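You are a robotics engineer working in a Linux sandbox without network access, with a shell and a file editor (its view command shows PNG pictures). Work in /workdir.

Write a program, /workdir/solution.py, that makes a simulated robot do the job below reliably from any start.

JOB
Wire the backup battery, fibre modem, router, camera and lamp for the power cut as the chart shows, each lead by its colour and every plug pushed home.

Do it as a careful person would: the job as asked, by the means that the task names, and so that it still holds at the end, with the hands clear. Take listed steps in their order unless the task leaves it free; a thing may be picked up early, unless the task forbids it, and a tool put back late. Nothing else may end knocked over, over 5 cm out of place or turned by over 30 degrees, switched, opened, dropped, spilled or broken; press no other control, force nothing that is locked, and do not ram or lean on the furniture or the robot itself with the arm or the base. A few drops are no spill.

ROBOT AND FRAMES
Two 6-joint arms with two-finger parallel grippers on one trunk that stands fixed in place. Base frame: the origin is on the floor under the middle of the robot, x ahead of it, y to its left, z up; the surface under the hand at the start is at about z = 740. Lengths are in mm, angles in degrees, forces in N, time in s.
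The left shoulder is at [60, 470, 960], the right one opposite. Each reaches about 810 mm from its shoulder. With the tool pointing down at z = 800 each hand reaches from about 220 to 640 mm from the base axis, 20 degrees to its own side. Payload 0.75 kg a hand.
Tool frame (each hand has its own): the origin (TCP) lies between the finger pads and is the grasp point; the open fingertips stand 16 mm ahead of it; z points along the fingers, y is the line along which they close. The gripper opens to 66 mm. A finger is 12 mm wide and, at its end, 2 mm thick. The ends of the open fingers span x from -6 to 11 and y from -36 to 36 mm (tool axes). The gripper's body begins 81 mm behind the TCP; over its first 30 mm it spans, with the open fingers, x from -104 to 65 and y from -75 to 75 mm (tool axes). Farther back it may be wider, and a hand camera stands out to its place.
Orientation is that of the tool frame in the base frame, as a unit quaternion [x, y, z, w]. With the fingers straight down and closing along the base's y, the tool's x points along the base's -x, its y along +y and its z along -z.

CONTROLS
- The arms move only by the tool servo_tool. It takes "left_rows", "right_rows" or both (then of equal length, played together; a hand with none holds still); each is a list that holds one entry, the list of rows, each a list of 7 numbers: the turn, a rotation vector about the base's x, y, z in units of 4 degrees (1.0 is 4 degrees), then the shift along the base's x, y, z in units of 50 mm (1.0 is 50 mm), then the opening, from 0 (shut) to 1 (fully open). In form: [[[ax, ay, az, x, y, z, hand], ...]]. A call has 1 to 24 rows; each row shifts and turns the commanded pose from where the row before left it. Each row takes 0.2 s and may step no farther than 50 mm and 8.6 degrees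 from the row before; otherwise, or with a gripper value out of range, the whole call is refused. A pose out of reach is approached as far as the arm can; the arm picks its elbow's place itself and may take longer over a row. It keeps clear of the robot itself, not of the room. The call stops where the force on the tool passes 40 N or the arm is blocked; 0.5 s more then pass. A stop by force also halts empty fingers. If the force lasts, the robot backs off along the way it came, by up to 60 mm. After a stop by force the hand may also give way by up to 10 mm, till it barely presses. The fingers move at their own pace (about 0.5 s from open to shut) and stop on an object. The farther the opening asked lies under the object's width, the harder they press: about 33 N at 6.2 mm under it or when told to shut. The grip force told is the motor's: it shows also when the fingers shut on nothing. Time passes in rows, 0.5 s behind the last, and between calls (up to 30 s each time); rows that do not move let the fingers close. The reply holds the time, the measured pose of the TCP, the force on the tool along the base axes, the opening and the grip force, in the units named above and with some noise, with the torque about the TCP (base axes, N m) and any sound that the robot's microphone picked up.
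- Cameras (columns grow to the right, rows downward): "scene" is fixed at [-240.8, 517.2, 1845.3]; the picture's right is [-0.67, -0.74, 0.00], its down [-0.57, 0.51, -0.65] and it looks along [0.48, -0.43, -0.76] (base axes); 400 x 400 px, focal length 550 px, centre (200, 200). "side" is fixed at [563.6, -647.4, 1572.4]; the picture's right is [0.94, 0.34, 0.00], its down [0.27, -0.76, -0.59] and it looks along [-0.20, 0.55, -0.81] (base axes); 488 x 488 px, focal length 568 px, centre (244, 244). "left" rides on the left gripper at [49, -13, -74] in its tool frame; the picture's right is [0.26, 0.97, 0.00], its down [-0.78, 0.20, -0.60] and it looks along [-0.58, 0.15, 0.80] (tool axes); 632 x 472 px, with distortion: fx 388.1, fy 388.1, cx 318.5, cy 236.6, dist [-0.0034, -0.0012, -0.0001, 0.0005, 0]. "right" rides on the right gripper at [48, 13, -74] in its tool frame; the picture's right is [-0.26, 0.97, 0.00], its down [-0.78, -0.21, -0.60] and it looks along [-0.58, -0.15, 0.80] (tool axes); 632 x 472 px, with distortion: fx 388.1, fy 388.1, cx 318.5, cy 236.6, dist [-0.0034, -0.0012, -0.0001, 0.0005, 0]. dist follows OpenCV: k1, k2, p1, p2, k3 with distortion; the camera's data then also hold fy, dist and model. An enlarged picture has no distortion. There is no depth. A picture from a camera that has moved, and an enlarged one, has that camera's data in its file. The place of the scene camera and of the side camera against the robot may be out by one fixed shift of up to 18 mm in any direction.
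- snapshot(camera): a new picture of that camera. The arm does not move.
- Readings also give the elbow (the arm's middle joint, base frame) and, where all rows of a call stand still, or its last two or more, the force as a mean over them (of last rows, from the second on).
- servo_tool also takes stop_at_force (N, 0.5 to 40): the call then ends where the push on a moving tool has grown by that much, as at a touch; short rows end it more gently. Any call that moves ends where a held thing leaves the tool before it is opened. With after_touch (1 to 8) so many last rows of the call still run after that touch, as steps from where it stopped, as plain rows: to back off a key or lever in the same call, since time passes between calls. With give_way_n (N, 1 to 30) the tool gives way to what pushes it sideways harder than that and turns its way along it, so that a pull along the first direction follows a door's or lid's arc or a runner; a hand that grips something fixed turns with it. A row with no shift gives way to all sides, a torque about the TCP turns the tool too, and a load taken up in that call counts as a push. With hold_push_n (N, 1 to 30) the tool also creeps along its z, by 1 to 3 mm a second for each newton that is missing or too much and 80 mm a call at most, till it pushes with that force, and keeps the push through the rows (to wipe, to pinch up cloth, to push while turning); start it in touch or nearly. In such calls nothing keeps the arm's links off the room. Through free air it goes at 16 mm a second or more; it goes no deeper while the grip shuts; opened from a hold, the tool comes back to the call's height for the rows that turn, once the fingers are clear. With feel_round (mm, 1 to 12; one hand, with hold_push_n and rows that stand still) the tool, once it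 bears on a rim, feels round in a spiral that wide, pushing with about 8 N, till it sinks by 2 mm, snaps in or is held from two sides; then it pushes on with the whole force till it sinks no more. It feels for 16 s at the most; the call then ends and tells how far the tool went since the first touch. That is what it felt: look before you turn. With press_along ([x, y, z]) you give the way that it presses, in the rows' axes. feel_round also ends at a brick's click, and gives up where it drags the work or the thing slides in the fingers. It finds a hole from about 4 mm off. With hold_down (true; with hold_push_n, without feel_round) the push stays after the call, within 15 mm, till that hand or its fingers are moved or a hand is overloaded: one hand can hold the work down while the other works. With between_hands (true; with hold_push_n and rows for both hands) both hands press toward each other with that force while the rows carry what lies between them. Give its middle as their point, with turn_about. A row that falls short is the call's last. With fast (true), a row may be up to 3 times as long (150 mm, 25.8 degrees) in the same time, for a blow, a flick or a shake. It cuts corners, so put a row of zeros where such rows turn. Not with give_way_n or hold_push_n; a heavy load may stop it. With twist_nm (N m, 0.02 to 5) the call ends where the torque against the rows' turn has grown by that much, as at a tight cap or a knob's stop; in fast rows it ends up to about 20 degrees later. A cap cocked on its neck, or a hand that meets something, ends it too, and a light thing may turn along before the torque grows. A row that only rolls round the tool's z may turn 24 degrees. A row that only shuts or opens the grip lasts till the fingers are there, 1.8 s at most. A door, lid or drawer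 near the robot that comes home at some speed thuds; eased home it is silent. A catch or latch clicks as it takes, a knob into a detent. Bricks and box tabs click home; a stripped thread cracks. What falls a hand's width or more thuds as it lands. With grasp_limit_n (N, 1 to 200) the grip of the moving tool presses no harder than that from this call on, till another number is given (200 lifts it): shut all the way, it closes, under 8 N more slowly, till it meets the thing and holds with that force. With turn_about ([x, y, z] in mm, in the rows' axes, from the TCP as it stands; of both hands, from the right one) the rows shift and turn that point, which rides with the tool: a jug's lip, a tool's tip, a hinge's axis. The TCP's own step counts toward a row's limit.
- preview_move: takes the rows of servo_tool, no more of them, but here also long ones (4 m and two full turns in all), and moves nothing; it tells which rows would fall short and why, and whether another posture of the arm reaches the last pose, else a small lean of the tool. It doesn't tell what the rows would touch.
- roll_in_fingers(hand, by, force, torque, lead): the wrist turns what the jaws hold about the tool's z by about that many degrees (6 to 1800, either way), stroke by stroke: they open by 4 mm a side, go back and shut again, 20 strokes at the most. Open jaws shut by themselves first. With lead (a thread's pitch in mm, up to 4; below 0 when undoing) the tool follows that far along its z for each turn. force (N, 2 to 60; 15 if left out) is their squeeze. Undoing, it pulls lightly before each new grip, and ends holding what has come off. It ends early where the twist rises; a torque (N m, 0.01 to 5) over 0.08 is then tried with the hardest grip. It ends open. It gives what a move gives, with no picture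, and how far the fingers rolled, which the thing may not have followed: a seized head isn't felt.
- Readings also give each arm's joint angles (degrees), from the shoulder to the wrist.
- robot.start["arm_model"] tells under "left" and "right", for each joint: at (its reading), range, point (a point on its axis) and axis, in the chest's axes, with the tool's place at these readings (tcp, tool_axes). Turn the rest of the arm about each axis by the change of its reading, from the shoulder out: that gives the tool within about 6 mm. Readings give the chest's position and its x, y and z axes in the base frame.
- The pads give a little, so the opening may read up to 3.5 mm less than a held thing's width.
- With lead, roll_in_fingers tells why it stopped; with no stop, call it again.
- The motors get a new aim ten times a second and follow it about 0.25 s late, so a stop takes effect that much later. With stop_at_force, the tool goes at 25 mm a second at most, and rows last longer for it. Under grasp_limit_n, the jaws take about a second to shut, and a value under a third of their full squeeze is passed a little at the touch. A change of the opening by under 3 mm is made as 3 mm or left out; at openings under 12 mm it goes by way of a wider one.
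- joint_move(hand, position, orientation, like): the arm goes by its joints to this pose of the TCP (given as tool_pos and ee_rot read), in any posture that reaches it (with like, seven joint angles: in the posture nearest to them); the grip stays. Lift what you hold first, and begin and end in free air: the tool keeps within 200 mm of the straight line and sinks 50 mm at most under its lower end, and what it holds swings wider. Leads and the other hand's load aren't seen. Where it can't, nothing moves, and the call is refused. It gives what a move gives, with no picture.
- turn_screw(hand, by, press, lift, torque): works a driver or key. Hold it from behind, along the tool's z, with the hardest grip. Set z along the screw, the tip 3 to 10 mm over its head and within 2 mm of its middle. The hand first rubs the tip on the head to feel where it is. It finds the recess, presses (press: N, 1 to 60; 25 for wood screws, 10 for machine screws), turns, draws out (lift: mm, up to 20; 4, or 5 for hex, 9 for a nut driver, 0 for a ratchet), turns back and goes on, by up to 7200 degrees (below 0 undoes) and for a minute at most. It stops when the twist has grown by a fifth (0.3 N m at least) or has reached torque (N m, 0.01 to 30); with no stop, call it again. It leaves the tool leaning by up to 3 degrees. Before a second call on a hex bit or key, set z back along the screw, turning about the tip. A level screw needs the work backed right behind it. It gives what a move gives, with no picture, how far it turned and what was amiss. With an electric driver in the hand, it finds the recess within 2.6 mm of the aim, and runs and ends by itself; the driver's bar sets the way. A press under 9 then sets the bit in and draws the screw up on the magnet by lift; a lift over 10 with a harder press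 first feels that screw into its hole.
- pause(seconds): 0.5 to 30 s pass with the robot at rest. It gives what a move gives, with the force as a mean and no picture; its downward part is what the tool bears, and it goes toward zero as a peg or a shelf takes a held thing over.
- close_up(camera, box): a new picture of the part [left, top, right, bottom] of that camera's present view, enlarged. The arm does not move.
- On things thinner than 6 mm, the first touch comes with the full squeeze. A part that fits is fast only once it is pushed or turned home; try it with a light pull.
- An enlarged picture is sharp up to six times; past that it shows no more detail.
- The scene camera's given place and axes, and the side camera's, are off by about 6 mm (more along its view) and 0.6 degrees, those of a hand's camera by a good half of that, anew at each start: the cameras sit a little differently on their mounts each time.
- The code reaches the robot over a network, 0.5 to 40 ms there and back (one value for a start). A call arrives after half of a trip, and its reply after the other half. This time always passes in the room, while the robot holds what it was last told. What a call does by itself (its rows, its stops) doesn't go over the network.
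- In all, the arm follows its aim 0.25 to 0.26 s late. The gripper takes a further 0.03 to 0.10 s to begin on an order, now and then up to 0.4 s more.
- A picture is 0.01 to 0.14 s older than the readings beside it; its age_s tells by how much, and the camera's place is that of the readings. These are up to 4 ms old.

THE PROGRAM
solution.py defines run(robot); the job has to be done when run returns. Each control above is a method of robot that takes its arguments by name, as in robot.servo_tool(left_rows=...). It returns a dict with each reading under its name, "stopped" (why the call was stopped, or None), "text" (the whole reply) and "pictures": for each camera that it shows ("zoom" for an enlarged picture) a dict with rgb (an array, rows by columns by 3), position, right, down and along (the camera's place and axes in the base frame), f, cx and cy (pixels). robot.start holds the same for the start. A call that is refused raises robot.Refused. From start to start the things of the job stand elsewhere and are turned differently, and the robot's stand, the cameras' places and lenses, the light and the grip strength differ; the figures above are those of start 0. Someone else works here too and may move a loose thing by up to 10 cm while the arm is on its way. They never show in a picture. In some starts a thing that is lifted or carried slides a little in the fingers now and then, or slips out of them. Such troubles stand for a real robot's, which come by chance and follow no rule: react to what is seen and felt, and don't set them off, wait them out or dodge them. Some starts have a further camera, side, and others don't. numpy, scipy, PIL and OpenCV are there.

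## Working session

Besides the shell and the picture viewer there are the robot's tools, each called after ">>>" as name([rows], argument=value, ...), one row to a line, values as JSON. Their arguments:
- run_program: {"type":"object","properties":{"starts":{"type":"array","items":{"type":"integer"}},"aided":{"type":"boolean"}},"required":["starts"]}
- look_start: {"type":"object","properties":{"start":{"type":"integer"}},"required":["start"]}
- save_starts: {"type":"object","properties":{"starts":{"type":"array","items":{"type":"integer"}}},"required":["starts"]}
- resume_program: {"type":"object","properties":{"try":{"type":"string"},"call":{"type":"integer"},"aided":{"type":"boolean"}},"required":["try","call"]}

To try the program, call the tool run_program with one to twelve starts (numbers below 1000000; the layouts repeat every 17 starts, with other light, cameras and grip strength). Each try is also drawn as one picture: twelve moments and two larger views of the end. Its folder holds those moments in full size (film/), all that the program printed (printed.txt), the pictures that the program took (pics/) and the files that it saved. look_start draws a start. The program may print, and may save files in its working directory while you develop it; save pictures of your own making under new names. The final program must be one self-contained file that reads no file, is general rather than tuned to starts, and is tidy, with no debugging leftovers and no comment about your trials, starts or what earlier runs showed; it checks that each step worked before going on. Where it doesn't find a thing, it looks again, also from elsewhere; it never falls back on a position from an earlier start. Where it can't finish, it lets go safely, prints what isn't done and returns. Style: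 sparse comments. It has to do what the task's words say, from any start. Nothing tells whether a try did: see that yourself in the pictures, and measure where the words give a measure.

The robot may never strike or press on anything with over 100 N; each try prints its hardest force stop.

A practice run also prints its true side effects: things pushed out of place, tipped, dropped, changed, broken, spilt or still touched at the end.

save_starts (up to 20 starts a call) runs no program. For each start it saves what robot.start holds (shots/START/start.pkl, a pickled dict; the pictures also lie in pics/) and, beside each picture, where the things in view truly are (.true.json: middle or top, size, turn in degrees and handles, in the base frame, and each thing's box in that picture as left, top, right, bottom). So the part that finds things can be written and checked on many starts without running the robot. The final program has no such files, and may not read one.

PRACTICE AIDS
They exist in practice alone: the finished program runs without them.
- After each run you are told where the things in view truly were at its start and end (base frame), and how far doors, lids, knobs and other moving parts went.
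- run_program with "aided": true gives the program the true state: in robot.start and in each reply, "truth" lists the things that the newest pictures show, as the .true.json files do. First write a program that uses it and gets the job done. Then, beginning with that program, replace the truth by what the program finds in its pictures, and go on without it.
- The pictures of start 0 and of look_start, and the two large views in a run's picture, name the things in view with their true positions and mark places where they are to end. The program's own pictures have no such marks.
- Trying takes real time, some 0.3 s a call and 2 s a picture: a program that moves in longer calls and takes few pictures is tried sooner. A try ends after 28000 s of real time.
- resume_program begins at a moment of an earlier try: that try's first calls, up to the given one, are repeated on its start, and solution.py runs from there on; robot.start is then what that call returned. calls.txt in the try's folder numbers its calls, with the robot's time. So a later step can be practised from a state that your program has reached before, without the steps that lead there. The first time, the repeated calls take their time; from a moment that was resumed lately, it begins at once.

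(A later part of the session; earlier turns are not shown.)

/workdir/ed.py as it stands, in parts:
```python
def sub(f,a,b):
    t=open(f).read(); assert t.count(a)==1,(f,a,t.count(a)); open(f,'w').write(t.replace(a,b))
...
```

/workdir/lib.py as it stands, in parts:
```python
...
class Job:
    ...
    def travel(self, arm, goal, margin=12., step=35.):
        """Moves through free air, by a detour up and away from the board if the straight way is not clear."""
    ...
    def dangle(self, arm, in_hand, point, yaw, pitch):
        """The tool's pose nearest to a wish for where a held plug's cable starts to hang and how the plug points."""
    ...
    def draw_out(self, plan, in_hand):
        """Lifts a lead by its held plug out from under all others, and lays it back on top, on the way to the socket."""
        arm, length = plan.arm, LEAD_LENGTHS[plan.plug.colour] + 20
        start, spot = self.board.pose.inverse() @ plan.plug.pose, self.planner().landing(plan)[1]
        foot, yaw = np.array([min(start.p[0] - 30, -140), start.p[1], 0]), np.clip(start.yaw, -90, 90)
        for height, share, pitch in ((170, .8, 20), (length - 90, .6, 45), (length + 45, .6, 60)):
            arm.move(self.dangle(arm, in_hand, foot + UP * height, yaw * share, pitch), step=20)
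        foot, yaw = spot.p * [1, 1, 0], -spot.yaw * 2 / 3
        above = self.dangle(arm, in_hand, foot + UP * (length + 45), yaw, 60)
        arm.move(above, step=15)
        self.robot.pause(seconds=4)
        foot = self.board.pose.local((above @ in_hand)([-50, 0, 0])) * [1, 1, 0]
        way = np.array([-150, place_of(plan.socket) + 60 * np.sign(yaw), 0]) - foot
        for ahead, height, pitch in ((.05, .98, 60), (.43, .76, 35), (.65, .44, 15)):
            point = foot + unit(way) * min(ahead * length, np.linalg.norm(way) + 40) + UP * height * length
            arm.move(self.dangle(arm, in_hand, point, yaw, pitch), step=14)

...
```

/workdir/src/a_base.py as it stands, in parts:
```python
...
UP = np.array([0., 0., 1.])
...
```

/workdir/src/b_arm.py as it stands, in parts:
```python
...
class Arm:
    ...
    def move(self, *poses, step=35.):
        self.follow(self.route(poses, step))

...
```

```bash
cd /workdir && cat src/c_board.py src/d_space.py src/e_table.py
```

```text
LABEL_WIDTHS = {'LAN': 32.5, 'WAN': 37, '9V': 19, '12V': 28.5, '5V': 19, 'USB A': 36.5, 'USB B': 36.5}


def face_grid(face, left, right, top, bottom, scale):
    """Points on an upright plane, as the pixels of a picture seen from the front."""
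    y, z = np.meshgrid(np.arange(left, right - 1e-6, -1 / scale), np.arange(top, bottom - 1e-6, -1 / scale))
    return face(np.stack([0 * y, y, z], -1))


def draw_socket(socket, scale, half_width, top, bottom):
    """What a socket and its label look like from the front."""
    device, kind, fine = DEVICES[socket.device], KINDS[socket.kind], 4
    grid = face_grid(Pose(np.zeros(3), np.eye(3)), half_width + 1, -half_width - 1, top + 1, bottom - 1, scale * fine)
    y, z = grid[..., 1], grid[..., 2]
    width, height = kind.mouth
    edge = np.hypot(y, z) - width / 2 if kind.round else np.maximum(abs(y) - width / 2, abs(z) - height / 2)
    image = np.select([edge < 0, edge < .8], [0, .9], device.shade)
    text = np.zeros((120, 500), np.uint8)
    cv2.putText(text, socket.label, (20, 100), cv2.FONT_HERSHEY_SIMPLEX, 3, 1, 12)
    left, upper, columns, rows = cv2.boundingRect(text)
    column = left + columns * (.5 - y / LABEL_WIDTHS[socket.label])
    row = upper + rows * (.5 - (z - 17.5) / (8.8 if 'USB' in socket.label else 11.5))
    image[cv2.remap(text, column.astype(np.float32), row.astype(np.float32), cv2.INTER_NEAREST) > 0] = device.ink
    border = int(scale * fine)
    return cv2.GaussianBlur(image.astype(np.float32), (0, 0), fine * .4)[border:-border:fine, border:-border:fine]


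def best_match(image, template):
    """The best correlation and its (column, row) to a fraction of a pixel."""
    scores = cv2.matchTemplate(image, template, cv2.TM_CCOEFF_NORMED)
    _, best, _, (column, row) = cv2.minMaxLoc(scores)
    if not (0 < column < scores.shape[1] - 1 and 0 < row < scores.shape[0] - 1):
        return 0., np.zeros(2)
    lines = scores[row, column - 1:column + 2], scores[row - 1:row + 2, column]
    return best, np.array([column, row]) + [(a - c) / (2 * min(a + c - 2 * b, -1e-9)) for a, b, c in lines]


def match_socket(view, socket, face, margin, likeness=.8):
    """Where a socket that is expected at the origin of face appears on that plane, or None."""
    width, height = KINDS[socket.kind].mouth
    blur = [.7 / max(view.scale(face.p, face.R[:, k]), .01) for k in (1, 2)]
    if max(blur) > 1.6:
        return None
    with_label, mouth_alone = (20, 26, -8), (round(width / 2) + 3, round(height / 2) + 3, -round(height / 2) - 3)
    for box, reach, needed in [(with_label, margin, .62)] * (margin > 3) + [(mouth_alone, min(margin, 3), likeness)]:
        half, top, bottom = box
        template = cv2.GaussianBlur(draw_socket(socket, 4, *box), (0, 0), 4 * blur[0], sigmaY=4 * blur[1])
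        image = view.sample(view.grey, face_grid(face, half + reach, -half - reach, top + reach, bottom - reach, 4))
        score, place = best_match(image, template)
        if score < needed:
            return None
        face = face.shifted(face.R @ [0, *(reach - place / 4)])
    return face.p


def search_devices(view):
    """Tries distances and slants for the router's and the battery's faces. Returns score, name and pose."""
    templates = {name: cv2.GaussianBlur(np.hstack([draw_socket(socket, 1, 23, 26, -8)[:, :-1] for socket in SOCKETS
                                                   if socket.device == name]), (0, 0), .8) for name in ('ROUTER', 'BACKUP')}
    best, eye = (0, None, None), view.camera.p
    grain = np.random.default_rng(0).normal(0, 2, (121, 601)).astype(np.float32)
    for distance, yaw, roll in itertools.product(130 * 1.06 ** np.arange(20), (-9, -4.5, 0, 4.5, 9), (-8, -4, 0, 4, 8)):
        face = Pose([eye[0] + distance, eye[1], NOMINAL_TABLE + SOCKET_HEIGHT], heading(yaw, 0, roll))
        image = view.sample(view.grey, face_grid(face, 300, -300, 70, -50, 1)) + grain
        for name, template in templates.items():
            score, (column, row) = best_match(image, template)
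            if score > best[0]:
                best = score, name, Pose(face([0, 300 - column - template.shape[1] / 2, 70 - row - 26]), face.R)
    return best


class Board:
    """The board's pose, found together with the errors of the arms from many sightings of its sockets."""

    def __init__(self, arms):
        self.arms, self.sightings, self.filled = arms, [], set()
        self.pose, self.state = None, np.zeros(5 + len(DEVICES))

    def set_state(self, state):
        """x, y, z, yaw and roll of the board, then each device's shift along it."""
        self.state = state
        self.pose = Pose(state[:3], heading(state[3], 0, state[4]))

    def mouth(self, socket):
        y = place_of(socket) + self.state[5 + list(DEVICES).index(socket.device)]
        return Pose(self.pose([0, y, SOCKET_HEIGHT]), self.pose.R)

    def find(self, view):
        """Searches a picture for the router or the backup battery, with no knowledge of where they are."""
        score, name, face = search_devices(view)
        print('find', view.arm.side, name, score, face and face.p, face and face.yaw)  #D
        if score < .5:
            return False
        places = {socket: match_socket(view, socket, face.shifted(face.R[:, 1] * socket.y), 6, .68)
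                  for socket in SOCKETS if socket.device == name}
        found = [(view, socket, view.pixels(place)) for socket, place in places.items() if place is not None]
        if len(found) < 3:
            return False
        if self.pose is None:
            self.set_state(np.r_[face([0, -DEVICES[name].y, -SOCKET_HEIGHT]), face.yaw, np.zeros(1 + len(DEVICES))])
        self.sightings += found
        self.adjust()
        return True

    def observe(self, view, margin, sockets=SOCKETS):
        """Adds the sockets that a picture shows near where they are expected. Returns their number."""
        known = {socket for seen, socket, _ in self.sightings if seen is view}
        count = len(known)
        for socket in sockets:
            mouth = self.mouth(socket)
            inside = view.sample(np.ones_like(view.grey), mouth.p[None, None])[0, 0] > .9
            place = match_socket(view, socket, mouth, margin) if inside and socket not in known else None
            if place is not None:
                self.sightings.append((view, socket, view.pixels(place)))
                count += 1
        return count

    def adjust(self):
        views = list({id(view): view for view, _, _ in self.sightings}.values())
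        groups = [[(SOCKETS.index(socket), pixel) for seen, socket, pixel in self.sightings if seen is view] for view in views]
        groups = [(np.array([index for index, _ in group]), np.array([pixel for _, pixel in group])) for group in groups]
        count = len(ARM_ERRORS)
        spread = np.r_[ARM_ERRORS, ARM_ERRORS, [1e4, 1e4, 3, 1e4, .15], [1.] * len(DEVICES)]
        usual = np.zeros(len(spread))
        usual[2 * count + 2] = NOMINAL_TABLE

        def apply(x):
            for k, arm in enumerate(self.arms):
                arm.set_errors(x[count * k:count * (k + 1)])
            self.set_state(x[2 * count:])
            for view in views:
                view.update()

        def misses(x):
            apply(x)
            mouths = np.array([self.mouth(socket).p for socket in SOCKETS])
            errors = np.vstack([(view.pixels(mouths[index]) - pixels) * view.arm.lens.focal / view.lens.focal / .5
                                for view, (index, pixels) in zip(views, groups)])
            softened = errors / (1 + (errors ** 2).sum(1, keepdims=True) / 9) ** .25
            return np.r_[softened.ravel(), (x - usual) / spread]

        fit = least_squares(misses, np.concatenate([arm.errors for arm in self.arms] + [self.state]), method='lm', xtol=1e-4, ftol=1e-3)
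        apply(fit.x)
        self.fit = fit  #D


def device_boxes():
    boxes = [(0, device.depth, device.y - device.width / 2, device.y + device.width / 2, 0, device.height)
             for device in DEVICES.values()]
    router, camera, lamp = (DEVICES[name].y for name in ('ROUTER', 'CAMERA', 'LAMP'))
    return boxes + [(0, 115, -383, 383, 0, 26), (80, 100, router - 75, router + 75, 0, 130),
                    (16, 74, camera - 21, camera + 21, 0, 124), (17, 65, lamp - 23, lamp + 23, 145, 177),
                    (45, 65, lamp - 6, lamp + 6, 0, 160)]


# the devices, the chart behind them and the neighbouring work place, as x, y and z ranges in the board frame
FIXED_BOXES = device_boxes() + [(120, 400, -300, 400, 0, 330), (-300, 400, -900, -490, 0, 260)]
ROBOT_BODY = (-400, 168, -700, 700, 0, 905)


def corners(box):
    return np.array(list(itertools.product(box[0:2], box[2:4], box[4:6])), float)


def wire_frame(vertices):
    """Points along the edges and across the faces of a body with eight corners."""
    steps = np.array([s for s in itertools.product(*[np.linspace(0, 1, 6)] * 3) if 0 in s or 1 in s])
    weights = np.array([np.prod(np.where(corner, steps, 1 - steps), 1) for corner in itertools.product((0, 1), repeat=3)])
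    return weights.T @ np.asarray(vertices, float)


HAND_BODY = np.vstack([
    wire_frame(corners((-24, 24, -77, 77, -96, -69))), wire_frame(corners((38, 64, -25, 25, -93, -68))),
    wire_frame(corners((-38, 24, -26, 26, -225, -96))),
    wire_frame([(x, y, z) for (x, z) in ((-106, -98), (-116, -119), (-45, -117), (-70, -138)) for y in (-26, 26)])])
FINGER = np.vstack([wire_frame([(x, y, z) for z, xs, ys in pair for x in xs for y in ys]) for pair in (
    ((16, (-4, 6), (0, 2.5)), (-42, (-31, 33), (3, 24))), ((-42, (-31, 33), (3, 24)), (-69, (-22, 22), (4, 26))))])


def hand_points(opening):
    finger = FINGER + [0, opening / 2, 0]
    return np.vstack([HAND_BODY, finger, finger * [1, -1, 1]])


def distance_to_boxes(points, boxes):
    boxes = np.asarray(boxes, float)
    roughly = np.maximum(boxes[:, 0::2] - points.max(0), points.min(0) - boxes[:, 1::2]).max(1)
    if roughly.min() > 40:
        return 40
    boxes = boxes[roughly <= 40]
    gaps = np.maximum(boxes[:, 0::2] - points[:, None], points[:, None] - boxes[:, 1::2])
    return min(40, (np.linalg.norm(np.maximum(gaps, 0), axis=2) + np.minimum(gaps.max(2), 0)).min())


def clearance(board, tool, opening, load=np.zeros((0, 3))):
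    """How far a hand keeps from the devices, the plugs in them and the robot's own body."""
    boxes, points = list(FIXED_BOXES), tool(np.vstack([hand_points(opening), load]))
    for socket in board.filled:
        y = place_of(socket)
        boxes.append((-38, 0, y - 9, y + 9, SOCKET_HEIGHT - 7, SOCKET_HEIGHT + 6))
    return min(distance_to_boxes(board.pose.local(points), boxes), distance_to_boxes(points, [ROBOT_BODY]))


COLOURS = list(LEAD_LENGTHS)
UNSEEN, SHADED, BARE = -3, -2, -1
ROUNDING = 1.5
WOOD_TINT = np.float32([1, .58, .32])
HELD_SPREAD = np.array([1.2, .4, .7, 2, 3, 1.5])
ZONE = (-290, -3, -500, 470)


def disc(radius):
    return cv2.getStructuringElement(cv2.MORPH_ELLIPSE, (2 * radius + 1,) * 2)


def zone_grid(height):
    x, y = np.meshgrid(np.arange(ZONE[0], ZONE[1]), np.arange(ZONE[2], ZONE[3]), indexing='ij')
    return np.stack([x, y, np.full(x.shape, height)], -1).astype(float)


def colourfulness(rgb, colour, wood):
    """Above zero where a pixel is more like a lead of that colour than like wood of that brightness."""
    red, green, blue = np.moveaxis(np.log(rgb + 8.), -1, 0)
    light = red - np.log(wood + 8.)
    if colour == 'black':
        return np.minimum(-light - .6, np.minimum(.5 + red - green, .5 + red - blue))
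    if colour == 'white':
        return np.minimum(np.minimum(blue - red + .5, light - .1), np.minimum(.2 + red - green, .25 + red - blue))
    if colour == 'yellow':
        return np.minimum(np.minimum(green - blue - .65, .29 - abs(red - green)), light + .1)
    if colour == 'red':
        return np.minimum(red - green - 1, light + .4)
    return np.minimum(blue - red - .35, blue - green) if colour == 'blue' else np.minimum(green - red - .2, green - blue)


def label_table(view, board, most_slant=1.5):
    """A picture as a map of the table at 1 mm a cell: the index of a lead's colour, BARE or UNSEEN."""
    grid = board.pose(zone_grid(5))
    rgb = view.sample(view.rgb, grid).astype(np.float32)
    free = 1 - view.finger_mask(1.5)
    for socket in board.filled:
        around = board.mouth(socket)(corners((-34, 0, -11, 11, -8, 8)))
        if view.camera.local(around)[:, 2].min() > 20:
            cv2.fillConvexPoly(free, cv2.convexHull(view.pixels(around).round().astype(np.int32)), 0)
    free[:2] = free[-2:] = free[:, :2] = free[:, -2:] = 0
    ray = grid - view.camera.p
    seen = (view.sample(free, grid) > 0) & (np.linalg.norm(ray, axis=-1) < most_slant * -ray[..., 2])
    red = rgb[..., 0] + 8
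    wooden, wood = (seen & like_wood(rgb)).astype(np.float32), np.full(red.shape, view.wood + 8, np.float32)
    for size in (30, 9):
        wooden *= red > .6 * wood
        wood = (cv2.GaussianBlur(red * wooden, (0, 0), size) + wood * .02) / (cv2.GaussianBlur(wooden, (0, 0), size) + .02)
    scores = np.array([colourfulness(rgb, colour, wood - 8) for colour in COLOURS])
    labels = np.where(seen, np.where(scores.max(0) > 0, scores.argmax(0), BARE), UNSEEN).astype(np.int8)
    contrast, black = np.linalg.norm(rgb - wood[..., None] * WOOD_TINT, axis=-1), labels == COLOURS.index('black')
    for index in range(len(COLOURS)):
        own = labels == index
        labels[own & (contrast < .5 * cv2.dilate(contrast * own, disc(2)))] = BARE
    labels[black & (cv2.dilate(((labels >= 0) & ~black).astype(np.uint8), disc(4)) > 0)] = SHADED
    return labels


def plug_template(kind, yaw, radius):
    """Weights for a plug seen from above, about the middle of its body: positive on it, negative around it."""
    length, width, _ = KINDS[kind].body
    x, y = np.mgrid[-radius:radius + 1, -radius:radius + 1]
    along, across = np.moveaxis(np.stack([x, y], -1) @ heading(yaw)[:2, :2], -1, 0)
    behind = -along - length / 2
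    body = (abs(along) < length / 2) & (abs(across) < width / 2 + .5)
    tail = (behind >= 0) & (behind < 16) & (abs(across) < np.where(behind < 10, 3, 2))
    around = (abs(across) < width / 2 + 7) & (along < length / 2 + 14) & (behind < 12) & ~body & ~tail
    around &= (along < 0) | (abs(across) > KINDS[kind].tip[1] / 2 + 1) | (along > length / 2 + KINDS[kind].tip[0] + 1)
    ahead = (along > length / 2 + 2) & (along < length / 2 + 16) & (abs(across) < 3)
    flanks = body & (abs(across) > 3)
    return (.75 * flanks / flanks.sum() + .25 * tail / tail.sum() - around / around.sum() - .1 * ahead / ahead.sum()).astype(np.float32)


Plug = namedtuple('Plug', 'score colour kind pose')


def find_plugs(labels, colour, board, radius=30):
    """The plugs of one colour on a map, best first, as poses of their body's front face."""
    own = labels == COLOURS.index(colour)
    doubtful = (labels == UNSEEN) | (labels >= 0) | ((labels == SHADED) & (colour == 'black'))
    evidence = np.pad(np.where(own, 1, .3 * doubtful).astype(np.float32), radius + 8, constant_values=.3)
    thick = cv2.morphologyEx(own.astype(np.uint8), cv2.MORPH_OPEN, disc(3))
    fullness = cv2.blur(thick.astype(np.float32), (13, 13))
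    kinds, found = {socket.kind for socket in SOCKETS if socket.colour == colour}, []
    templates = {(kind, yaw): plug_template(kind, yaw, radius) for kind in kinds for yaw in range(-180, 180, 6)}
    for _ in range(12):
        row, column = np.unravel_index(fullness.argmax(), fullness.shape)
        if fullness[row, column] < .4:
            break
        cv2.circle(fullness, (int(column), int(row)), 14, 0, -1)
        patch = evidence[row:row + 2 * radius + 17, column:column + 2 * radius + 17]
        matches = {key: cv2.minMaxLoc(cv2.matchTemplate(patch, template, cv2.TM_CCORR)) for key, template in templates.items()}
        (kind, yaw), (_, score, _, (right, down)) = max(matches.items(), key=lambda match: match[1][1])
        length, _, height = KINDS[kind].body
        middle = Pose([row + down - 8 + ZONE[0], column + right - 8 + ZONE[2], height / 2], heading(yaw))
        found.append(Plug(score, colour, kind, board.pose @ middle.shifted(middle.R[:, 0] * length / 2)))
    found.sort(key=lambda plug: -plug.score)
    return [plug for k, plug in enumerate(found) if plug.score > .5 and all(apart(plug, other) for other in found[:k])]


def apart(one, other):
    offset = other.pose.local(one.pose([-11, 0, 0])) + [11, 0, 0]
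    return abs(offset[0]) > 19 or abs(offset[1]) > 10


def plug_parts(kind):
    """The vertices of a plug's body and of its boot; x points along the plug from the body's front face."""
    (length, width, height), rounding = KINDS[kind].body, ROUNDING
    angles = np.linspace(0, 2 * np.pi, 32, endpoint=False) + .01
    ring = np.c_[0 * angles, np.cos(angles), np.sin(angles)]
    core = ring * (width / 2 - rounding) if KINDS[kind].round else np.sign(ring) * [0, width / 2 - rounding, height / 2 - rounding]
    body = [core + rounding * np.cos(slope) * ring + [end + way * rounding * (np.sin(slope) - 1), 0, 0]
            for end, way in ((0, 1), (-length, -1)) for slope in np.radians([0, 30, 60, 90])]
    return np.vstack(body), np.vstack([ring * 3.5 - [length, 0, 0], ring * 2.5 - [length + 10, 0, 0]])


def outline(view, pose, kind):
    """Points on a plug's visible outline, in its own frame, and the outward directions there in the picture."""
    parts = plug_parts(kind)
    pixels = [view.pixels(pose(part)).astype(np.float32) for part in parts]
    scale, points, normals = view.lens.focal[0] / view.camera.local(pose.p)[2], [], []
    for k, part in enumerate(parts):
        order = cv2.convexHull(pixels[k], returnPoints=False)[:, 0]
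        order = np.r_[order, order[0]]
        steps = np.diff(pixels[k][order], axis=0)
        way = np.r_[0, np.cumsum(np.linalg.norm(steps, axis=1))]
        stops = np.arange(0, way[-1], .7 * scale)
        places = np.transpose([np.interp(stops, way, coordinate) for coordinate in part[order].T])
        tangents = steps[np.searchsorted(way, stops, 'right') - 1]
        other = cv2.convexHull(pixels[1 - k])
        free = np.array([cv2.pointPolygonTest(other, tuple(pixel), True) < -.8 * scale for pixel in view.pixels(pose(places))])
        free &= places[:, 0] > -KINDS[kind].body[0] - 9
        points.append(places[free])
        normals.append(tangents[free, ::-1] * [1, -1])
    normals = np.vstack(normals)
    return np.vstack(points), normals / np.linalg.norm(normals, axis=1, keepdims=True), scale


def find_edges(view, pose, colour, kind, reach):
    """Looks across a plug's outline, up to reach mm, for the place where its colour ends."""
    points, normals, scale = outline(view, pose, kind)
    pixels, step = view.pixels(pose(points)), max(.08, .4 / scale)
    side = int(max(.5, 2 / scale) / step)
    offsets = np.arange(-int(reach / step) - side, int(reach / step) + side + 1) * step
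    lines = (pixels[:, None] + normals[:, None] * offsets[:, None] * scale).astype(np.float32)
    hidden = cv2.remap(view.finger_mask(.3, (1, -1) if colour == 'black' else (1,)), lines, None, cv2.INTER_NEAREST, borderValue=1)
    profiles = cv2.remap(cv2.GaussianBlur(view.rgb.astype(np.float32), (0, 0), max(.7, .12 * scale)), lines, None, cv2.INTER_LINEAR)
    likeness = np.tanh(colourfulness(profiles, colour, view.wood) / .25)
    slope = np.linalg.norm(np.gradient(np.sqrt(profiles + 8), axis=1), axis=2)
    drop = likeness[:, :-2 * side] - likeness[:, 2 * side:]
    drop[likeness[:, :-2 * side] < -.3] = 0
    merit = np.clip(drop, 0, .8) * slope[:, side:-side] * (1 - .5 * (offsets[side:-side] / reach) ** 2)
    rows, best = np.arange(len(points)), merit.argmax(1) + side
    visible = hidden[:, len(offsets) // 2] == 0
    found = visible & (drop[rows, best - side] > .35) & (hidden[rows, best] == 0)
    before, peak, after = (slope[rows, best + k] for k in (-1, 0, 1))
    shift = offsets[best] + step * np.clip((before - after) / (2 * np.minimum(before + after - 2 * peak, -1e-6)), -1, 1)
    return points[found], normals[found] / scale, (pixels + normals * shift[:, None] * scale)[found], visible.sum()


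def fit_plug(views, plug, spread, reaches=(4, 2.5, 1.5, .8), first_change=np.zeros(6)):
    """Fits a plug's outline in the pictures. Spread tells how well it is known beforehand (mm and degrees about its
    middle); the new score is the share of its outline that is seen in place."""
    middle, change = Pose([-KINDS[plug.kind].body[0] / 2, 0, 0], np.eye(3)), np.zeros(6)

    def moved(change):
        return plug.pose @ middle.varied(first_change + change) @ middle.inverse()

    def gaps(change):
        pose = moved(change)
        return [((view.pixels(pose(points)) - places) * normals).sum(1) for view, (points, normals, places, _) in zip(views, edges)]

    def misses(change):
        errors = np.concatenate(gaps(change)) / (.2 * reach)
        return np.r_[.5 * errors / np.sqrt(1 + errors ** 2), change / spread]

    for reach in reaches:
        edges = [find_edges(view, moved(change), plug.colour, plug.kind, reach) for view in views]
        change = least_squares(misses, change, x_scale=spread, xtol=1e-3, ftol=1e-4).x
    score = min((abs(gap) < .45).sum() / max(edge[3], 20) for gap, edge in zip(gaps(change), edges))
    show_fit(views, plug._replace(score=score, pose=moved(change)), first_change + change, edges)  #D
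    return plug._replace(score=score, pose=moved(change))


def fit_held(view, plug):
    """Fits a plug between the fingers, where it may sit askew or have slid."""
    changes = [(shift, 0, 0, 0, pitch, 0) for shift, pitch in ((0, 0), (3, 0), (-3, 0), (0, 10), (0, -10))]
    changes[1:1] = [(0, 0, 0, roll, 0, 0) for roll in (6, -6, 12, -12, 18, -18) if not KINDS[plug.kind].round]
    best = plug._replace(score=-1)
    for change in changes:
        if best.score < .9:
            other = fit_plug([view], plug if change[3] else best, HELD_SPREAD, (3, 2, 1.2, .8), np.array(change))
            best = other if other.score > best.score + .06 else best
    return best
```

```bash
cd /workdir && cat t24.py; cat build.py; cat exp/full.py; cat dbg.py; cat ed.py; cat sm.py
```

```text
from off import *
import glob,io,contextlib
for run in sorted(glob.glob('runs/019_start*')):
    run=run[5:]
    ck=sorted(int(f.split('ck')[-1][:-4]) for f in glob.glob(f'runs/{run}/ck*.pkl'))[0]
    class R:
        start=None; calls=0
        def pause(s,**k): pass
    job,_=restore(R(),run,ck); pl=job.planner(); out=[]
    for plug,socket in pl.pairs():
        plan=pl.direct(plug,socket,job.arms)
        if not plan: continue
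        arm=plan.arm; ih=nominal_in_hand(plug.kind,plan.hold); arm.width=12; worst=[0]
        arm.q=arm.joints_for(grasp_pose(plug,plan.hold).shifted(UP*60))
        def follow(path,arm=arm):
            T=[arm.tool(q) for q in path]; a,b=T[0].p,T[-1].p; d=unit(b-a)
            worst[0]=max(worst[0],max(np.linalg.norm(np.cross(t.p-a,d)) for t in T)); arm.q=path[-1]
        arm.follow=follow; buf=io.StringIO()
        try:
            with contextlib.redirect_stdout(buf): job.draw_out(plan,ih)
            ch=np.abs([eval(l[l.index('('):]) for l in buf.getvalue().splitlines()]).max(0)
            if ch[1]>60 or ch[2]>45 or worst[0]>40: out.append(f'{plug.colour[:3]}{socket.device[:3]}{arm.side[0]} dy{ch[1]} t{ch[2]} off{worst[0]:.0f}')
        except Trouble as t: out.append(f'{plug.colour[:3]}{socket.device[:3]} FAIL')
    print(run[9:],'; '.join(out))
#!/usr/bin/env python3
# build.py final | dev [extra files]
import sys,glob,re
mode=sys.argv[1]
text=''.join(open(f).read() for f in sorted(glob.glob('/workdir/src/*.py')))
if mode=='final':
    text=''.join(l for l in text.splitlines(True) if not l.rstrip().endswith('#D'))
else:
    text+='\n\n'+open('/workdir/dbg.py').read()
    for f in sys.argv[2:]: text+='\n\n'+open(f).read()
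open('/workdir/lib.py' if mode=='lib' else '/workdir/solution.py','w').write(text)
plain_run = run


def run(robot):
    import traceback
    robot = Recorder(robot); t = time.time()
    sys.stdout = open('dbg.txt', 'w', buffering=1)
    try:
        plain_run(robot)
    except Exception:
        print(traceback.format_exc())
    finally:
        print('time', time.time() - t, robot.calls); robot.save(); sys.stdout.flush()


plain_calibrate = Job.calibrate


def calibrate_and_chart(job, arm):
    plain_calibrate(job, arm)
    if arm.side == 'left':
        job.travel(arm, Pose([300, 130, 930], hand_axes(-10, 25)))
        cv2.imwrite('chart.png', arm.zoom(job.board.pose([[150, -150, 130], [150, 150, 330], [150, 150, 130], [150, -150, 330]])).rgb[..., ::-1])


Job.calibrate = calibrate_and_chart
import pickle, time, os, sys
np.set_printoptions(precision=2, suppress=True, linewidth=190)
LOG = []
CALL_CAP = 1900


def note(arm, reply):
    extra = [l for l in reply['text'].split('\n') if not l.startswith(('left_', 'right_', 'chest', 'clock', 'stops so far')) and 'joints allow' not in l]
    if extra or reply['stopped']:
        print('  NOTE', getattr(arm.robot, 'calls', 0), reply['clock'], reply['stopped'], extra)
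    LOG.append(('move', getattr(arm.robot, 'calls', 0), arm.side, arm.command.copy(), arm.q.copy(), arm.sag.copy(), arm.force.copy(), arm.width))


class Recorder:
    def __init__(self, robot):
        self.inner, self.start, self.calls, self.record, self.truth = robot, robot.start, 0, [], robot.start.get('truth')
        self.Refused = robot.Refused

    def __getattr__(self, name):
        if name.startswith('__') or name == 'inner':
        def call(**kw):
            self.calls += 1
            if self.calls > CALL_CAP: raise RuntimeError('call cap')
            reply = getattr(self.inner, name)(**kw)
            light = dict(reply)
            if 'pictures' in light:
                light['pictures'] = {k: dict({a: b for a, b in v.items() if a != 'rgb'}, png=cv2.imencode('.png', np.ascontiguousarray(v['rgb']), [cv2.IMWRITE_PNG_COMPRESSION, 1])[1]) for k, v in reply['pictures'].items()}
            if reply.get('truth'):
                self.truth = reply['truth']
            self.record.append((self.calls, name, kw, light))
            return reply
        return call

    def save(self):
        pickle.dump(dict(start=self.start, record=self.record, log=LOG), open('log.pkl', 'wb'))
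        ims = [im for f in FITS for im in f]
        for k in range(0, len(ims), 16):
            page = (ims[k:k + 16] + [np.zeros_like(ims[0])] * 16)[:16]
            cv2.imwrite(f'fits{k // 16}.jpg', np.vstack([np.hstack(page[i:i + 4]) for i in range(0, 16, 4)]))


FITS = []


def show_fit(views, plug, change, edges):
    print(f'   fit {views[-1].call} v{len(views)} {plug.colour} {plug.kind} {plug.score:.2f}', change)
    ims = []
    for v, e in zip(views, edges):
        pts, n, scale = outline(v, plug.pose, plug.kind); u = v.pixels(plug.pose(pts)); c = v.pixels(plug.pose([-13, 0, 0]))
        k = 7 / scale; M = np.array([[-k, 0, 160 + k * c[0]], [0, -k, 140 + k * c[1]]])
        im = cv2.warpAffine((255 * (v.rgb / 255.) ** .7).astype('u1')[..., ::-1].copy(), M, (320, 280), flags=cv2.INTER_LINEAR)
        for p in u @ M[:, :2].T + M[:, 2]: cv2.circle(im, tuple((p * 8).astype(int)), 5, (255, 0, 255), -1, cv2.LINE_AA, 3)
        for p in e[2] @ M[:, :2].T + M[:, 2]: cv2.circle(im, tuple((p * 8).astype(int)), 5, (255, 255, 0), -1, cv2.LINE_AA, 3)
        cv2.putText(im, f'{v.call} {plug.kind} {plug.score:.2f}', (3, 14), 0, .5, (255, 255, 255)); ims.append(im)
    FITS.append(ims)


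def checkpoint(job, **more):
    robot = job.robot
    views, job.board.sightings, fit = job.board.sightings, [], job.board.__dict__.pop('fit', None)
    job.__dict__.pop('views', None)
    state = dict(job={k: v for k, v in job.__dict__.items() if k not in ('robot', 'arms', 'board')}, state=job.board.state, more=more,
                 arms=[{k: v for k, v in a.__dict__.items() if k != 'robot'} for a in job.arms])
    job.board.sightings = views
    pickle.dump(flatten(state, job), open(f'ck{robot.calls}.pkl', 'wb')); print('CHECKPOINT', robot.calls)


def flatten(x, job):
    if isinstance(x, Pose): return ('@Pose', x.p, x.R)
    if isinstance(x, Arm): return ('@Arm', job.arms.index(x))
    if hasattr(x, '_fields'): return ('@' + type(x).__name__, *[flatten(v, job) for v in x])
    if isinstance(x, dict): return ('@dict', [(flatten(k, job), flatten(v, job)) for k, v in x.items()])
    if isinstance(x, set): return ('@set', [flatten(v, job) for v in x])
    if isinstance(x, (list, tuple)): return type(x)(flatten(v, job) for v in x)
    return x


def unflatten(x, job):
    if isinstance(x, tuple) and x and isinstance(x[0], str) and x[0].startswith('@'):
        if x[0] == '@Arm': return job.arms[x[1]]
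        if x[0] == '@dict': return {unflatten(k, job): unflatten(v, job) for k, v in x[1]}
        if x[0] == '@set': return {unflatten(v, job) for v in x[1]}
        return globals()[x[0][1:]](*[unflatten(v, job) for v in x[1:]])
    if isinstance(x, (list, tuple)): return type(x)(unflatten(v, job) for v in x)
    return x


def restore(robot, run, call):
    start = robot.start
    robot.start = pickle.load(open(f'/workdir/runs/{run}/log.pkl', 'rb'))['start']
    job = Job(robot); robot.calls = call
    state = unflatten(pickle.load(open(f'/workdir/runs/{run}/ck{call}.pkl', 'rb')), job)
    job.__dict__.update(state['job']); job.board.set_state(state['state'])
    for a, d in zip(job.arms, state['arms']): a.__dict__.update(d)
    return job, state['more']


PAL = np.array([(0, 255, 255), (0, 0, 255), (0, 0, 0), (255, 80, 0), (255, 255, 255), (0, 200, 0), (90, 90, 90), (40, 70, 110), (60, 100, 150)], 'u1')


def show_map(job):
    im = PAL[job.labels][::-1, ::-1].copy(); cv2.putText(im, str(job.robot.calls), (3, 280), 0, .6, (255, 255, 255))
    cv2.imwrite(f'map{job.robot.calls:04d}.png', im)
def sub(f,a,b):
    t=open(f).read(); assert t.count(a)==1,(f,a,t.count(a)); open(f,'w').write(t.replace(a,b))
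def cut(f,a,b,new):
    t=open(f).read(); i=t.index(a); j=t.index(b,i) if b else len(t); open(f,'w').write(t[:i]+new+t[j:])
A,B,C,D,E,F,G=[f'/workdir/src/{n}.py' for n in 'a_base b_arm c_board d_space e_table f_plan g_job'.split()]
import sys,re,glob
# compact: one line per plan; -a prints all, else only odd ones
ALL='-a' in sys.argv
runs=[r.split('/')[-1] for a in sys.argv[1:] if a!='-a' for r in sorted(glob.glob(f'runs/{a}*' if 'start' not in a else f'runs/{a}'),key=lambda r:int(r.split('start')[1]))]
f=lambda l:[float(x) for x in re.findall(r'-?\d+\.?\d*(?:e-?\d+)?',l)]
for run in runs:
    out=''; push=[]; lines=[]; order=''; gaps=[]; last=None
    def fp():
        global push,out
        if push:
            P=[f(l) for l in push]; L=P[-2] if len(P)>1 else P[-1]
            out+=' F%d x%.1f'%(L[0],L[1]); push=[]
    def flush():
        global out
        fp()
        odd=any(k in out for k in('!!','RELAY','heard','None','held','OUT','RESYNC')) or len(re.findall(r' h\d',out))>1
        if out and (ALL or odd): lines.append(out)
        out=''
    fit=None; tail=''
    for l in open(f'runs/{run}/dbg.txt'):
        t=l.strip()
        if t.startswith('push'): push.append(l); continue
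        if t.startswith('NOTE'):
            if 'snap' in l: out+='*'
            elif 'heard' in l: out+=' '+re.search(r'heard[^\']*',l).group(0)
            continue
        fp()
        if t.startswith('fit'):
            w=t.split(); s=float(w[5]); fit=(w[1],max(s,fit[1])) if fit and fit[0]==w[1] else (w[1],s); continue
        if t.startswith('PLAN'):
            flush(); m=re.search(r"PLAN (\d+) Socket\(device='(\w+)', label='([\w ]+)'.*colour='(\w+)'\) (\d+) (\w+) \((.*?)\) (.*)",t)
            out=f'{m[1]} {m[2][:3]} {m[4][:3]} c{m[5]} {m[6][0]} '+m[7].replace(' ','').replace(',0.7,0,',';')+('' if m[8]=='None' else ' RELAY')+' i%d'%(fit[1]*100)
            order+=m[4][0].upper() if m[4]=='blue' else m[4][0]
        elif t.startswith('TROUBLE'): out+=' !! '+t[8:70]; flush()
        elif t.startswith('time'): flush(); tail='t%d calls %s'%(float(t.split()[1]),t.split()[2])
        elif t.startswith(('Trace','nothing','not done','File')) or 'Error' in t: flush(); lines.append(t[:150])
        elif t.startswith('the '): out+=' held-up'
        elif t.startswith('resync'): out+=' RESYNC'
        elif t.startswith('held'): out+=' h%d'%(f(t)[0]*100)+(' roll%d'%f(t)[4] if abs(f(t)[4])>4 else '')
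        elif t.startswith('settled'): out+=' s%.1f'%f(t)[0]
        elif t.startswith('grip'): out+=' p%d g%.1f'%(fit[1]*100 if fit else 0,f(t)[0])
        elif t.startswith('gap'):
            if 'None' in t: out+=' None:'+''.join(t.split()[2:])
            else:
                gaps.append(f(t)[0])
                if gaps[-1]>2.2: out+=' OUT%.1f'%gaps[-1]
    flush()
    print('==',run,order,tail,'gaps %.1f..%.1f'%(min(gaps[-12:]),max(gaps[-12:])) if gaps else ''); 
    for l in lines: print('  ',l)
```

```bash
cd /workdir && cat mp.py gp.py off.py; ./build.py lib && time python3 t24.py; ls runs | tail -20
```

```text
import sys,glob,cv2,numpy as np
# mp.py cols scale run:i,j,k ... maps by index (negative allowed) or by call (c123)
cols,sc=int(sys.argv[1]),float(sys.argv[2]); ims=[]
for a in sys.argv[3:]:
    run,idx=a.split(':'); fs=sorted(glob.glob(f'runs/{run}/map*.png'))
    for i in idx.split(','):
        f=[f for f in fs if int(f[-8:-4])<=int(i[1:])][-1] if i[0]=='c' else fs[int(i)]
        im=cv2.resize(cv2.imread(f)[:250,40:-40],None,fx=sc,fy=sc,interpolation=cv2.INTER_AREA); cv2.putText(im,run.split('start')[1]+':'+f[-8:-4],(3,im.shape[0]-5),0,.45,(255,255,255)); ims.append(cv2.copyMakeBorder(im,0,2,0,2,0))
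while len(ims)%cols: ims.append(ims[0]*0)
cv2.imwrite('v/a.png',np.vstack([np.hstack(ims[i:i+cols]) for i in range(0,len(ims),cols)]))
import sys,pickle,cv2,numpy as np
# gp.py run cols scale calls...   montage of the pictures of these calls (or a range a-b)
run,cols,sc=sys.argv[1],int(sys.argv[2]),float(sys.argv[3])
L=pickle.load(open(f'runs/{run}/log.pkl','rb')); want=set()
for a in sys.argv[4:]:
    lo,hi=(a.split('-')*2)[:2]; want|=set(range(int(lo),int(hi)+1))
ims=[]
for n,name,kw,r in L['record']:
    if n in want and r.get('pictures'):
        for k,p in r['pictures'].items():
            im=cv2.imdecode(p['png'],1)[::-1,::-1,::-1]; im=(255*(im/255.)**.75).astype('u1')
            im=cv2.resize(im,(int(632*sc),int(472*sc)),interpolation=cv2.INTER_AREA); cv2.putText(im,f'{n} {kw["camera"]}',(4,14),0,.5,(0,255,255)); ims.append(im)
while len(ims)%cols: ims.append(ims[0]*0)
cv2.imwrite('v/a.png',np.vstack([np.hstack(ims[i:i+cols]) for i in range(0,len(ims),cols)]))
from lib import *
import lib
class FR:
    def __init__(s,st): s.start=st
def load(run,cal=True):
    """job and all views of a run by call number"""
    L=pickle.load(open(f'runs/{run}/log.pkl','rb')); job=Job(FR(L['start']))
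    if cal:
        C=pickle.load(open(f'runs/{run}/cal.pkl','rb')); job.board.set_state(C['state'])
        for a,e in zip(job.arms,C['errors']): a.set_errors(e)
    V={}
    import glob
    files=sorted(f for f in glob.glob(f'runs/{run}/pics/*.png') if not os.path.basename(f).startswith('000'))
    for n,name,kw,r in L['record']:
        if 'left_tool_pos' in r:
            for a in job.arms: a.read(r)
        if name in('snapshot','close_up') and kw['camera'] in('left','right'):
            a=job.arms[kw['camera']=='right']; key='zoom' if name=='close_up' else a.side
            p=dict(r['pictures'][key]); p['rgb']=cv2.imdecode(p['png'],1) if 'png' in p else cv2.imread(files.pop(0))[...,::-1]
            V[n]=View(a,p); V[n].call=n; V[n].width=a.width; V[n].truth=r.get('truth')
    return job,V,L
11 bluROUl dy180 t100 off0
13 redFIBl dy0 t70 off0; blaROUr dy0 t0 off134
14 yelROUl dy0 t0 off122; bluCAMr dy0 t70 off0
15 yelROUl dy30 t0 off108; redFIBl dy0 t70 off0; bluROUl dy150 t100 off1; greBACr dy0 t0 off76
16 redFIBl dy0 t70 off0; redBACr dy0 t70 off0; blaBACr dy0 t70 off0; bluROUl dy150 t100 off0; bluCAMr dy0 t70 off0
17 bluROUl dy0 t70 off0; bluCAMr dy0 t70 off0
18 redBACr dy0 t70 off0; bluROUl dy0 t70 off0; bluCAMr dy0 t70 off0
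19 yelROUl dy0 t0 off77; bluROUl dy30 t70 off0; bluCAMr dy0 t70 off7; greBACr dy0 t0 off78
20 redFIBl dy0 t70 off0; redBACr dy30 t70 off0; blaROUl dy30 t70 off0; bluROUl dy150 t100 off0; bluCAMr dy0 t70 off0
21 yelROUl dy0 t0 off83; bluROUl dy0 t70 off0; bluCAMr dy30 t70 off0; whiBACr dy0 t0 off40
22 blaROUl dy0 t70 off0; bluROUl dy0 t70 off0; bluCAMr dy0 t70 off0; whiCAMr dy0 t70 off4; greBACr dy0 t0 off119
23 redFIBl dy0 t70 off0; blaBACr dy0 t70 off0; bluROUl dy120 t100 off0; bluCAMr dy0 t70 off0
015_start8
016_start8
017_start8
018_start10
018_start11
018_start12
018_start9
019_start11
019_start13
019_start14
019_start15
019_start16
019_start17
019_start18
019_start19
019_start20
019_start21
019_start22
019_start23
020_start20
real	1m30.155s
user	1m26.891s
sys	0m2.473s
```

```bash
cd /workdir && python3 mp.py 2 0.8 019_start12:0 019_start13:0 019_start14:0 019_start15:0 019_start16:0 019_start17:0 019_start18:0 019_start19:0 && ls v
```

```text
Traceback (most recent call last):
  File "/workdir/mp.py", line 7, in <module>
    f=[f for f in fs if int(f[-8:-4])<=int(i[1:])][-1] if i[0]=='c' else fs[int(i)]
                                                                         ~~^^^^^^^^
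IndexError: list index out of range
```

```bash
cd /workdir && python3 mp.py 2 0.8 019_start11:0 019_start13:0 019_start14:0 019_start15:0 019_start16:0 019_start17:0 019_start18:0 019_start20:0 && ls v
```

```text
a.png
a1.png
a2.png
b.png
hand0.png
hand1.png
hand2.png
mask.png
mosaic.png
ramp.png
scene0.png
scene1.png
scene2.png
side0.png
side1.png
side2.png
```

View /workdir/v/a.png

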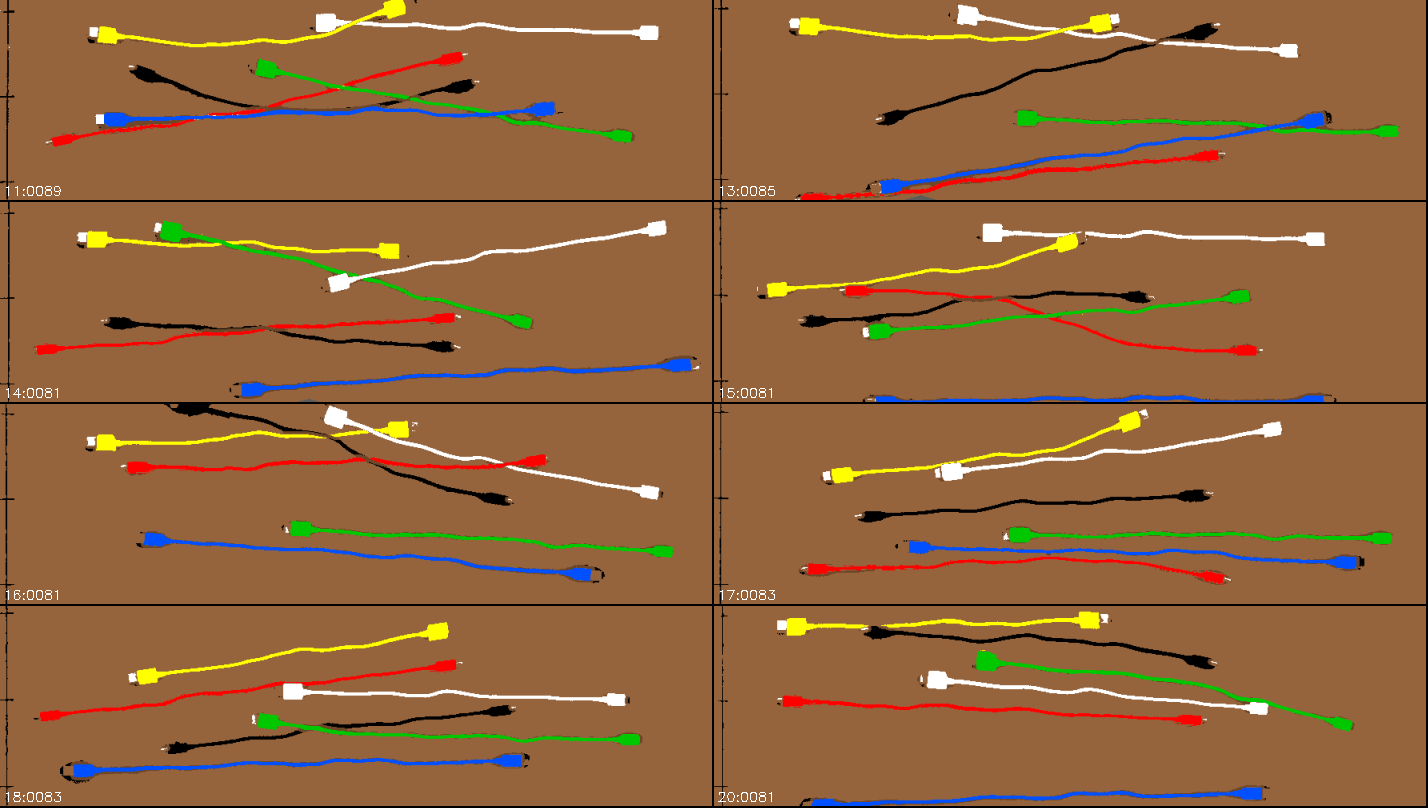

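```bash
cd /workdir && python3 - <<'E'
from ed import *
sub(G,"            arm.move(self.dangle(arm, in_hand, foot + UP * height, yaw * share, pitch), step=20)","            self.travel(arm, self.dangle(arm, in_hand, foot + UP * height, yaw * share, pitch), step=20)")
sub(G,"        arm.move(above, step=15)\n","        self.travel(arm, above, step=15)\n")
sub(G,"            arm.move(self.dangle(arm, in_hand, point, yaw, pitch), step=14)","            self.travel(arm, self.dangle(arm, in_hand, point, yaw, pitch), step=14)")
E
./build.py lib && sed -i 's/arm.follow=follow;/arm.follow=follow; job.active=arm;/' t24.py && time python3 t24.py; ./build.py dev exp/full.py
```

```text
11 bluROUl dy180 t100 off0
13 redFIBl dy0 t70 off20; blaROUr dy0 t0 off102
14 yelROUl dy0 t0 off103; bluCAMr dy0 t70 off0
15 yelROUl dy30 t0 off51; redFIBl dy0 t70 off0; bluROUl dy150 t100 off20; greBACr dy0 t0 off50
16 redFIBl dy0 t70 off0; redBACr dy0 t70 off0; blaBACr dy0 t70 off0; bluROUl dy150 t100 off0; bluCAMr dy0 t70 off0
17 bluROUl dy0 t70 off0; bluCAMr dy0 t70 off0
18 redBACr dy0 t70 off0; bluROUl dy0 t70 off0; bluCAMr dy0 t70 off0
19 yelROUl dy0 t0 off50; bluROUl dy30 t70 off0; bluCAMr dy0 t70 off7; whiBACr dy0 t0 off41; greBACr dy0 t0 off50
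20 redFIBl dy0 t70 off0; redBACr dy30 t70 off0; blaROUl dy30 t70 off0; bluROUl dy150 t100 off0; bluCAMr dy0 t70 off0
21 yelROUl dy0 t0 off50; bluROUl dy0 t70 off0; bluCAMr dy30 t70 off0; whiBACr dy0 t0 off50; greBACr dy0 t0 off41
22 blaROUl dy0 t70 off0; bluROUl dy0 t70 off0; bluCAMr dy0 t70 off0; whiCAMr dy0 t70 off4; greBACr dy0 t0 off51
23 redFIBl dy0 t70 off0; blaBACr dy0 t70 off0; bluROUl dy120 t100 off0; bluCAMr dy0 t70 off19; greBACr dy0 t0 off41
real	1m34.473s
user	1m31.464s
sys	0m2.159s
```

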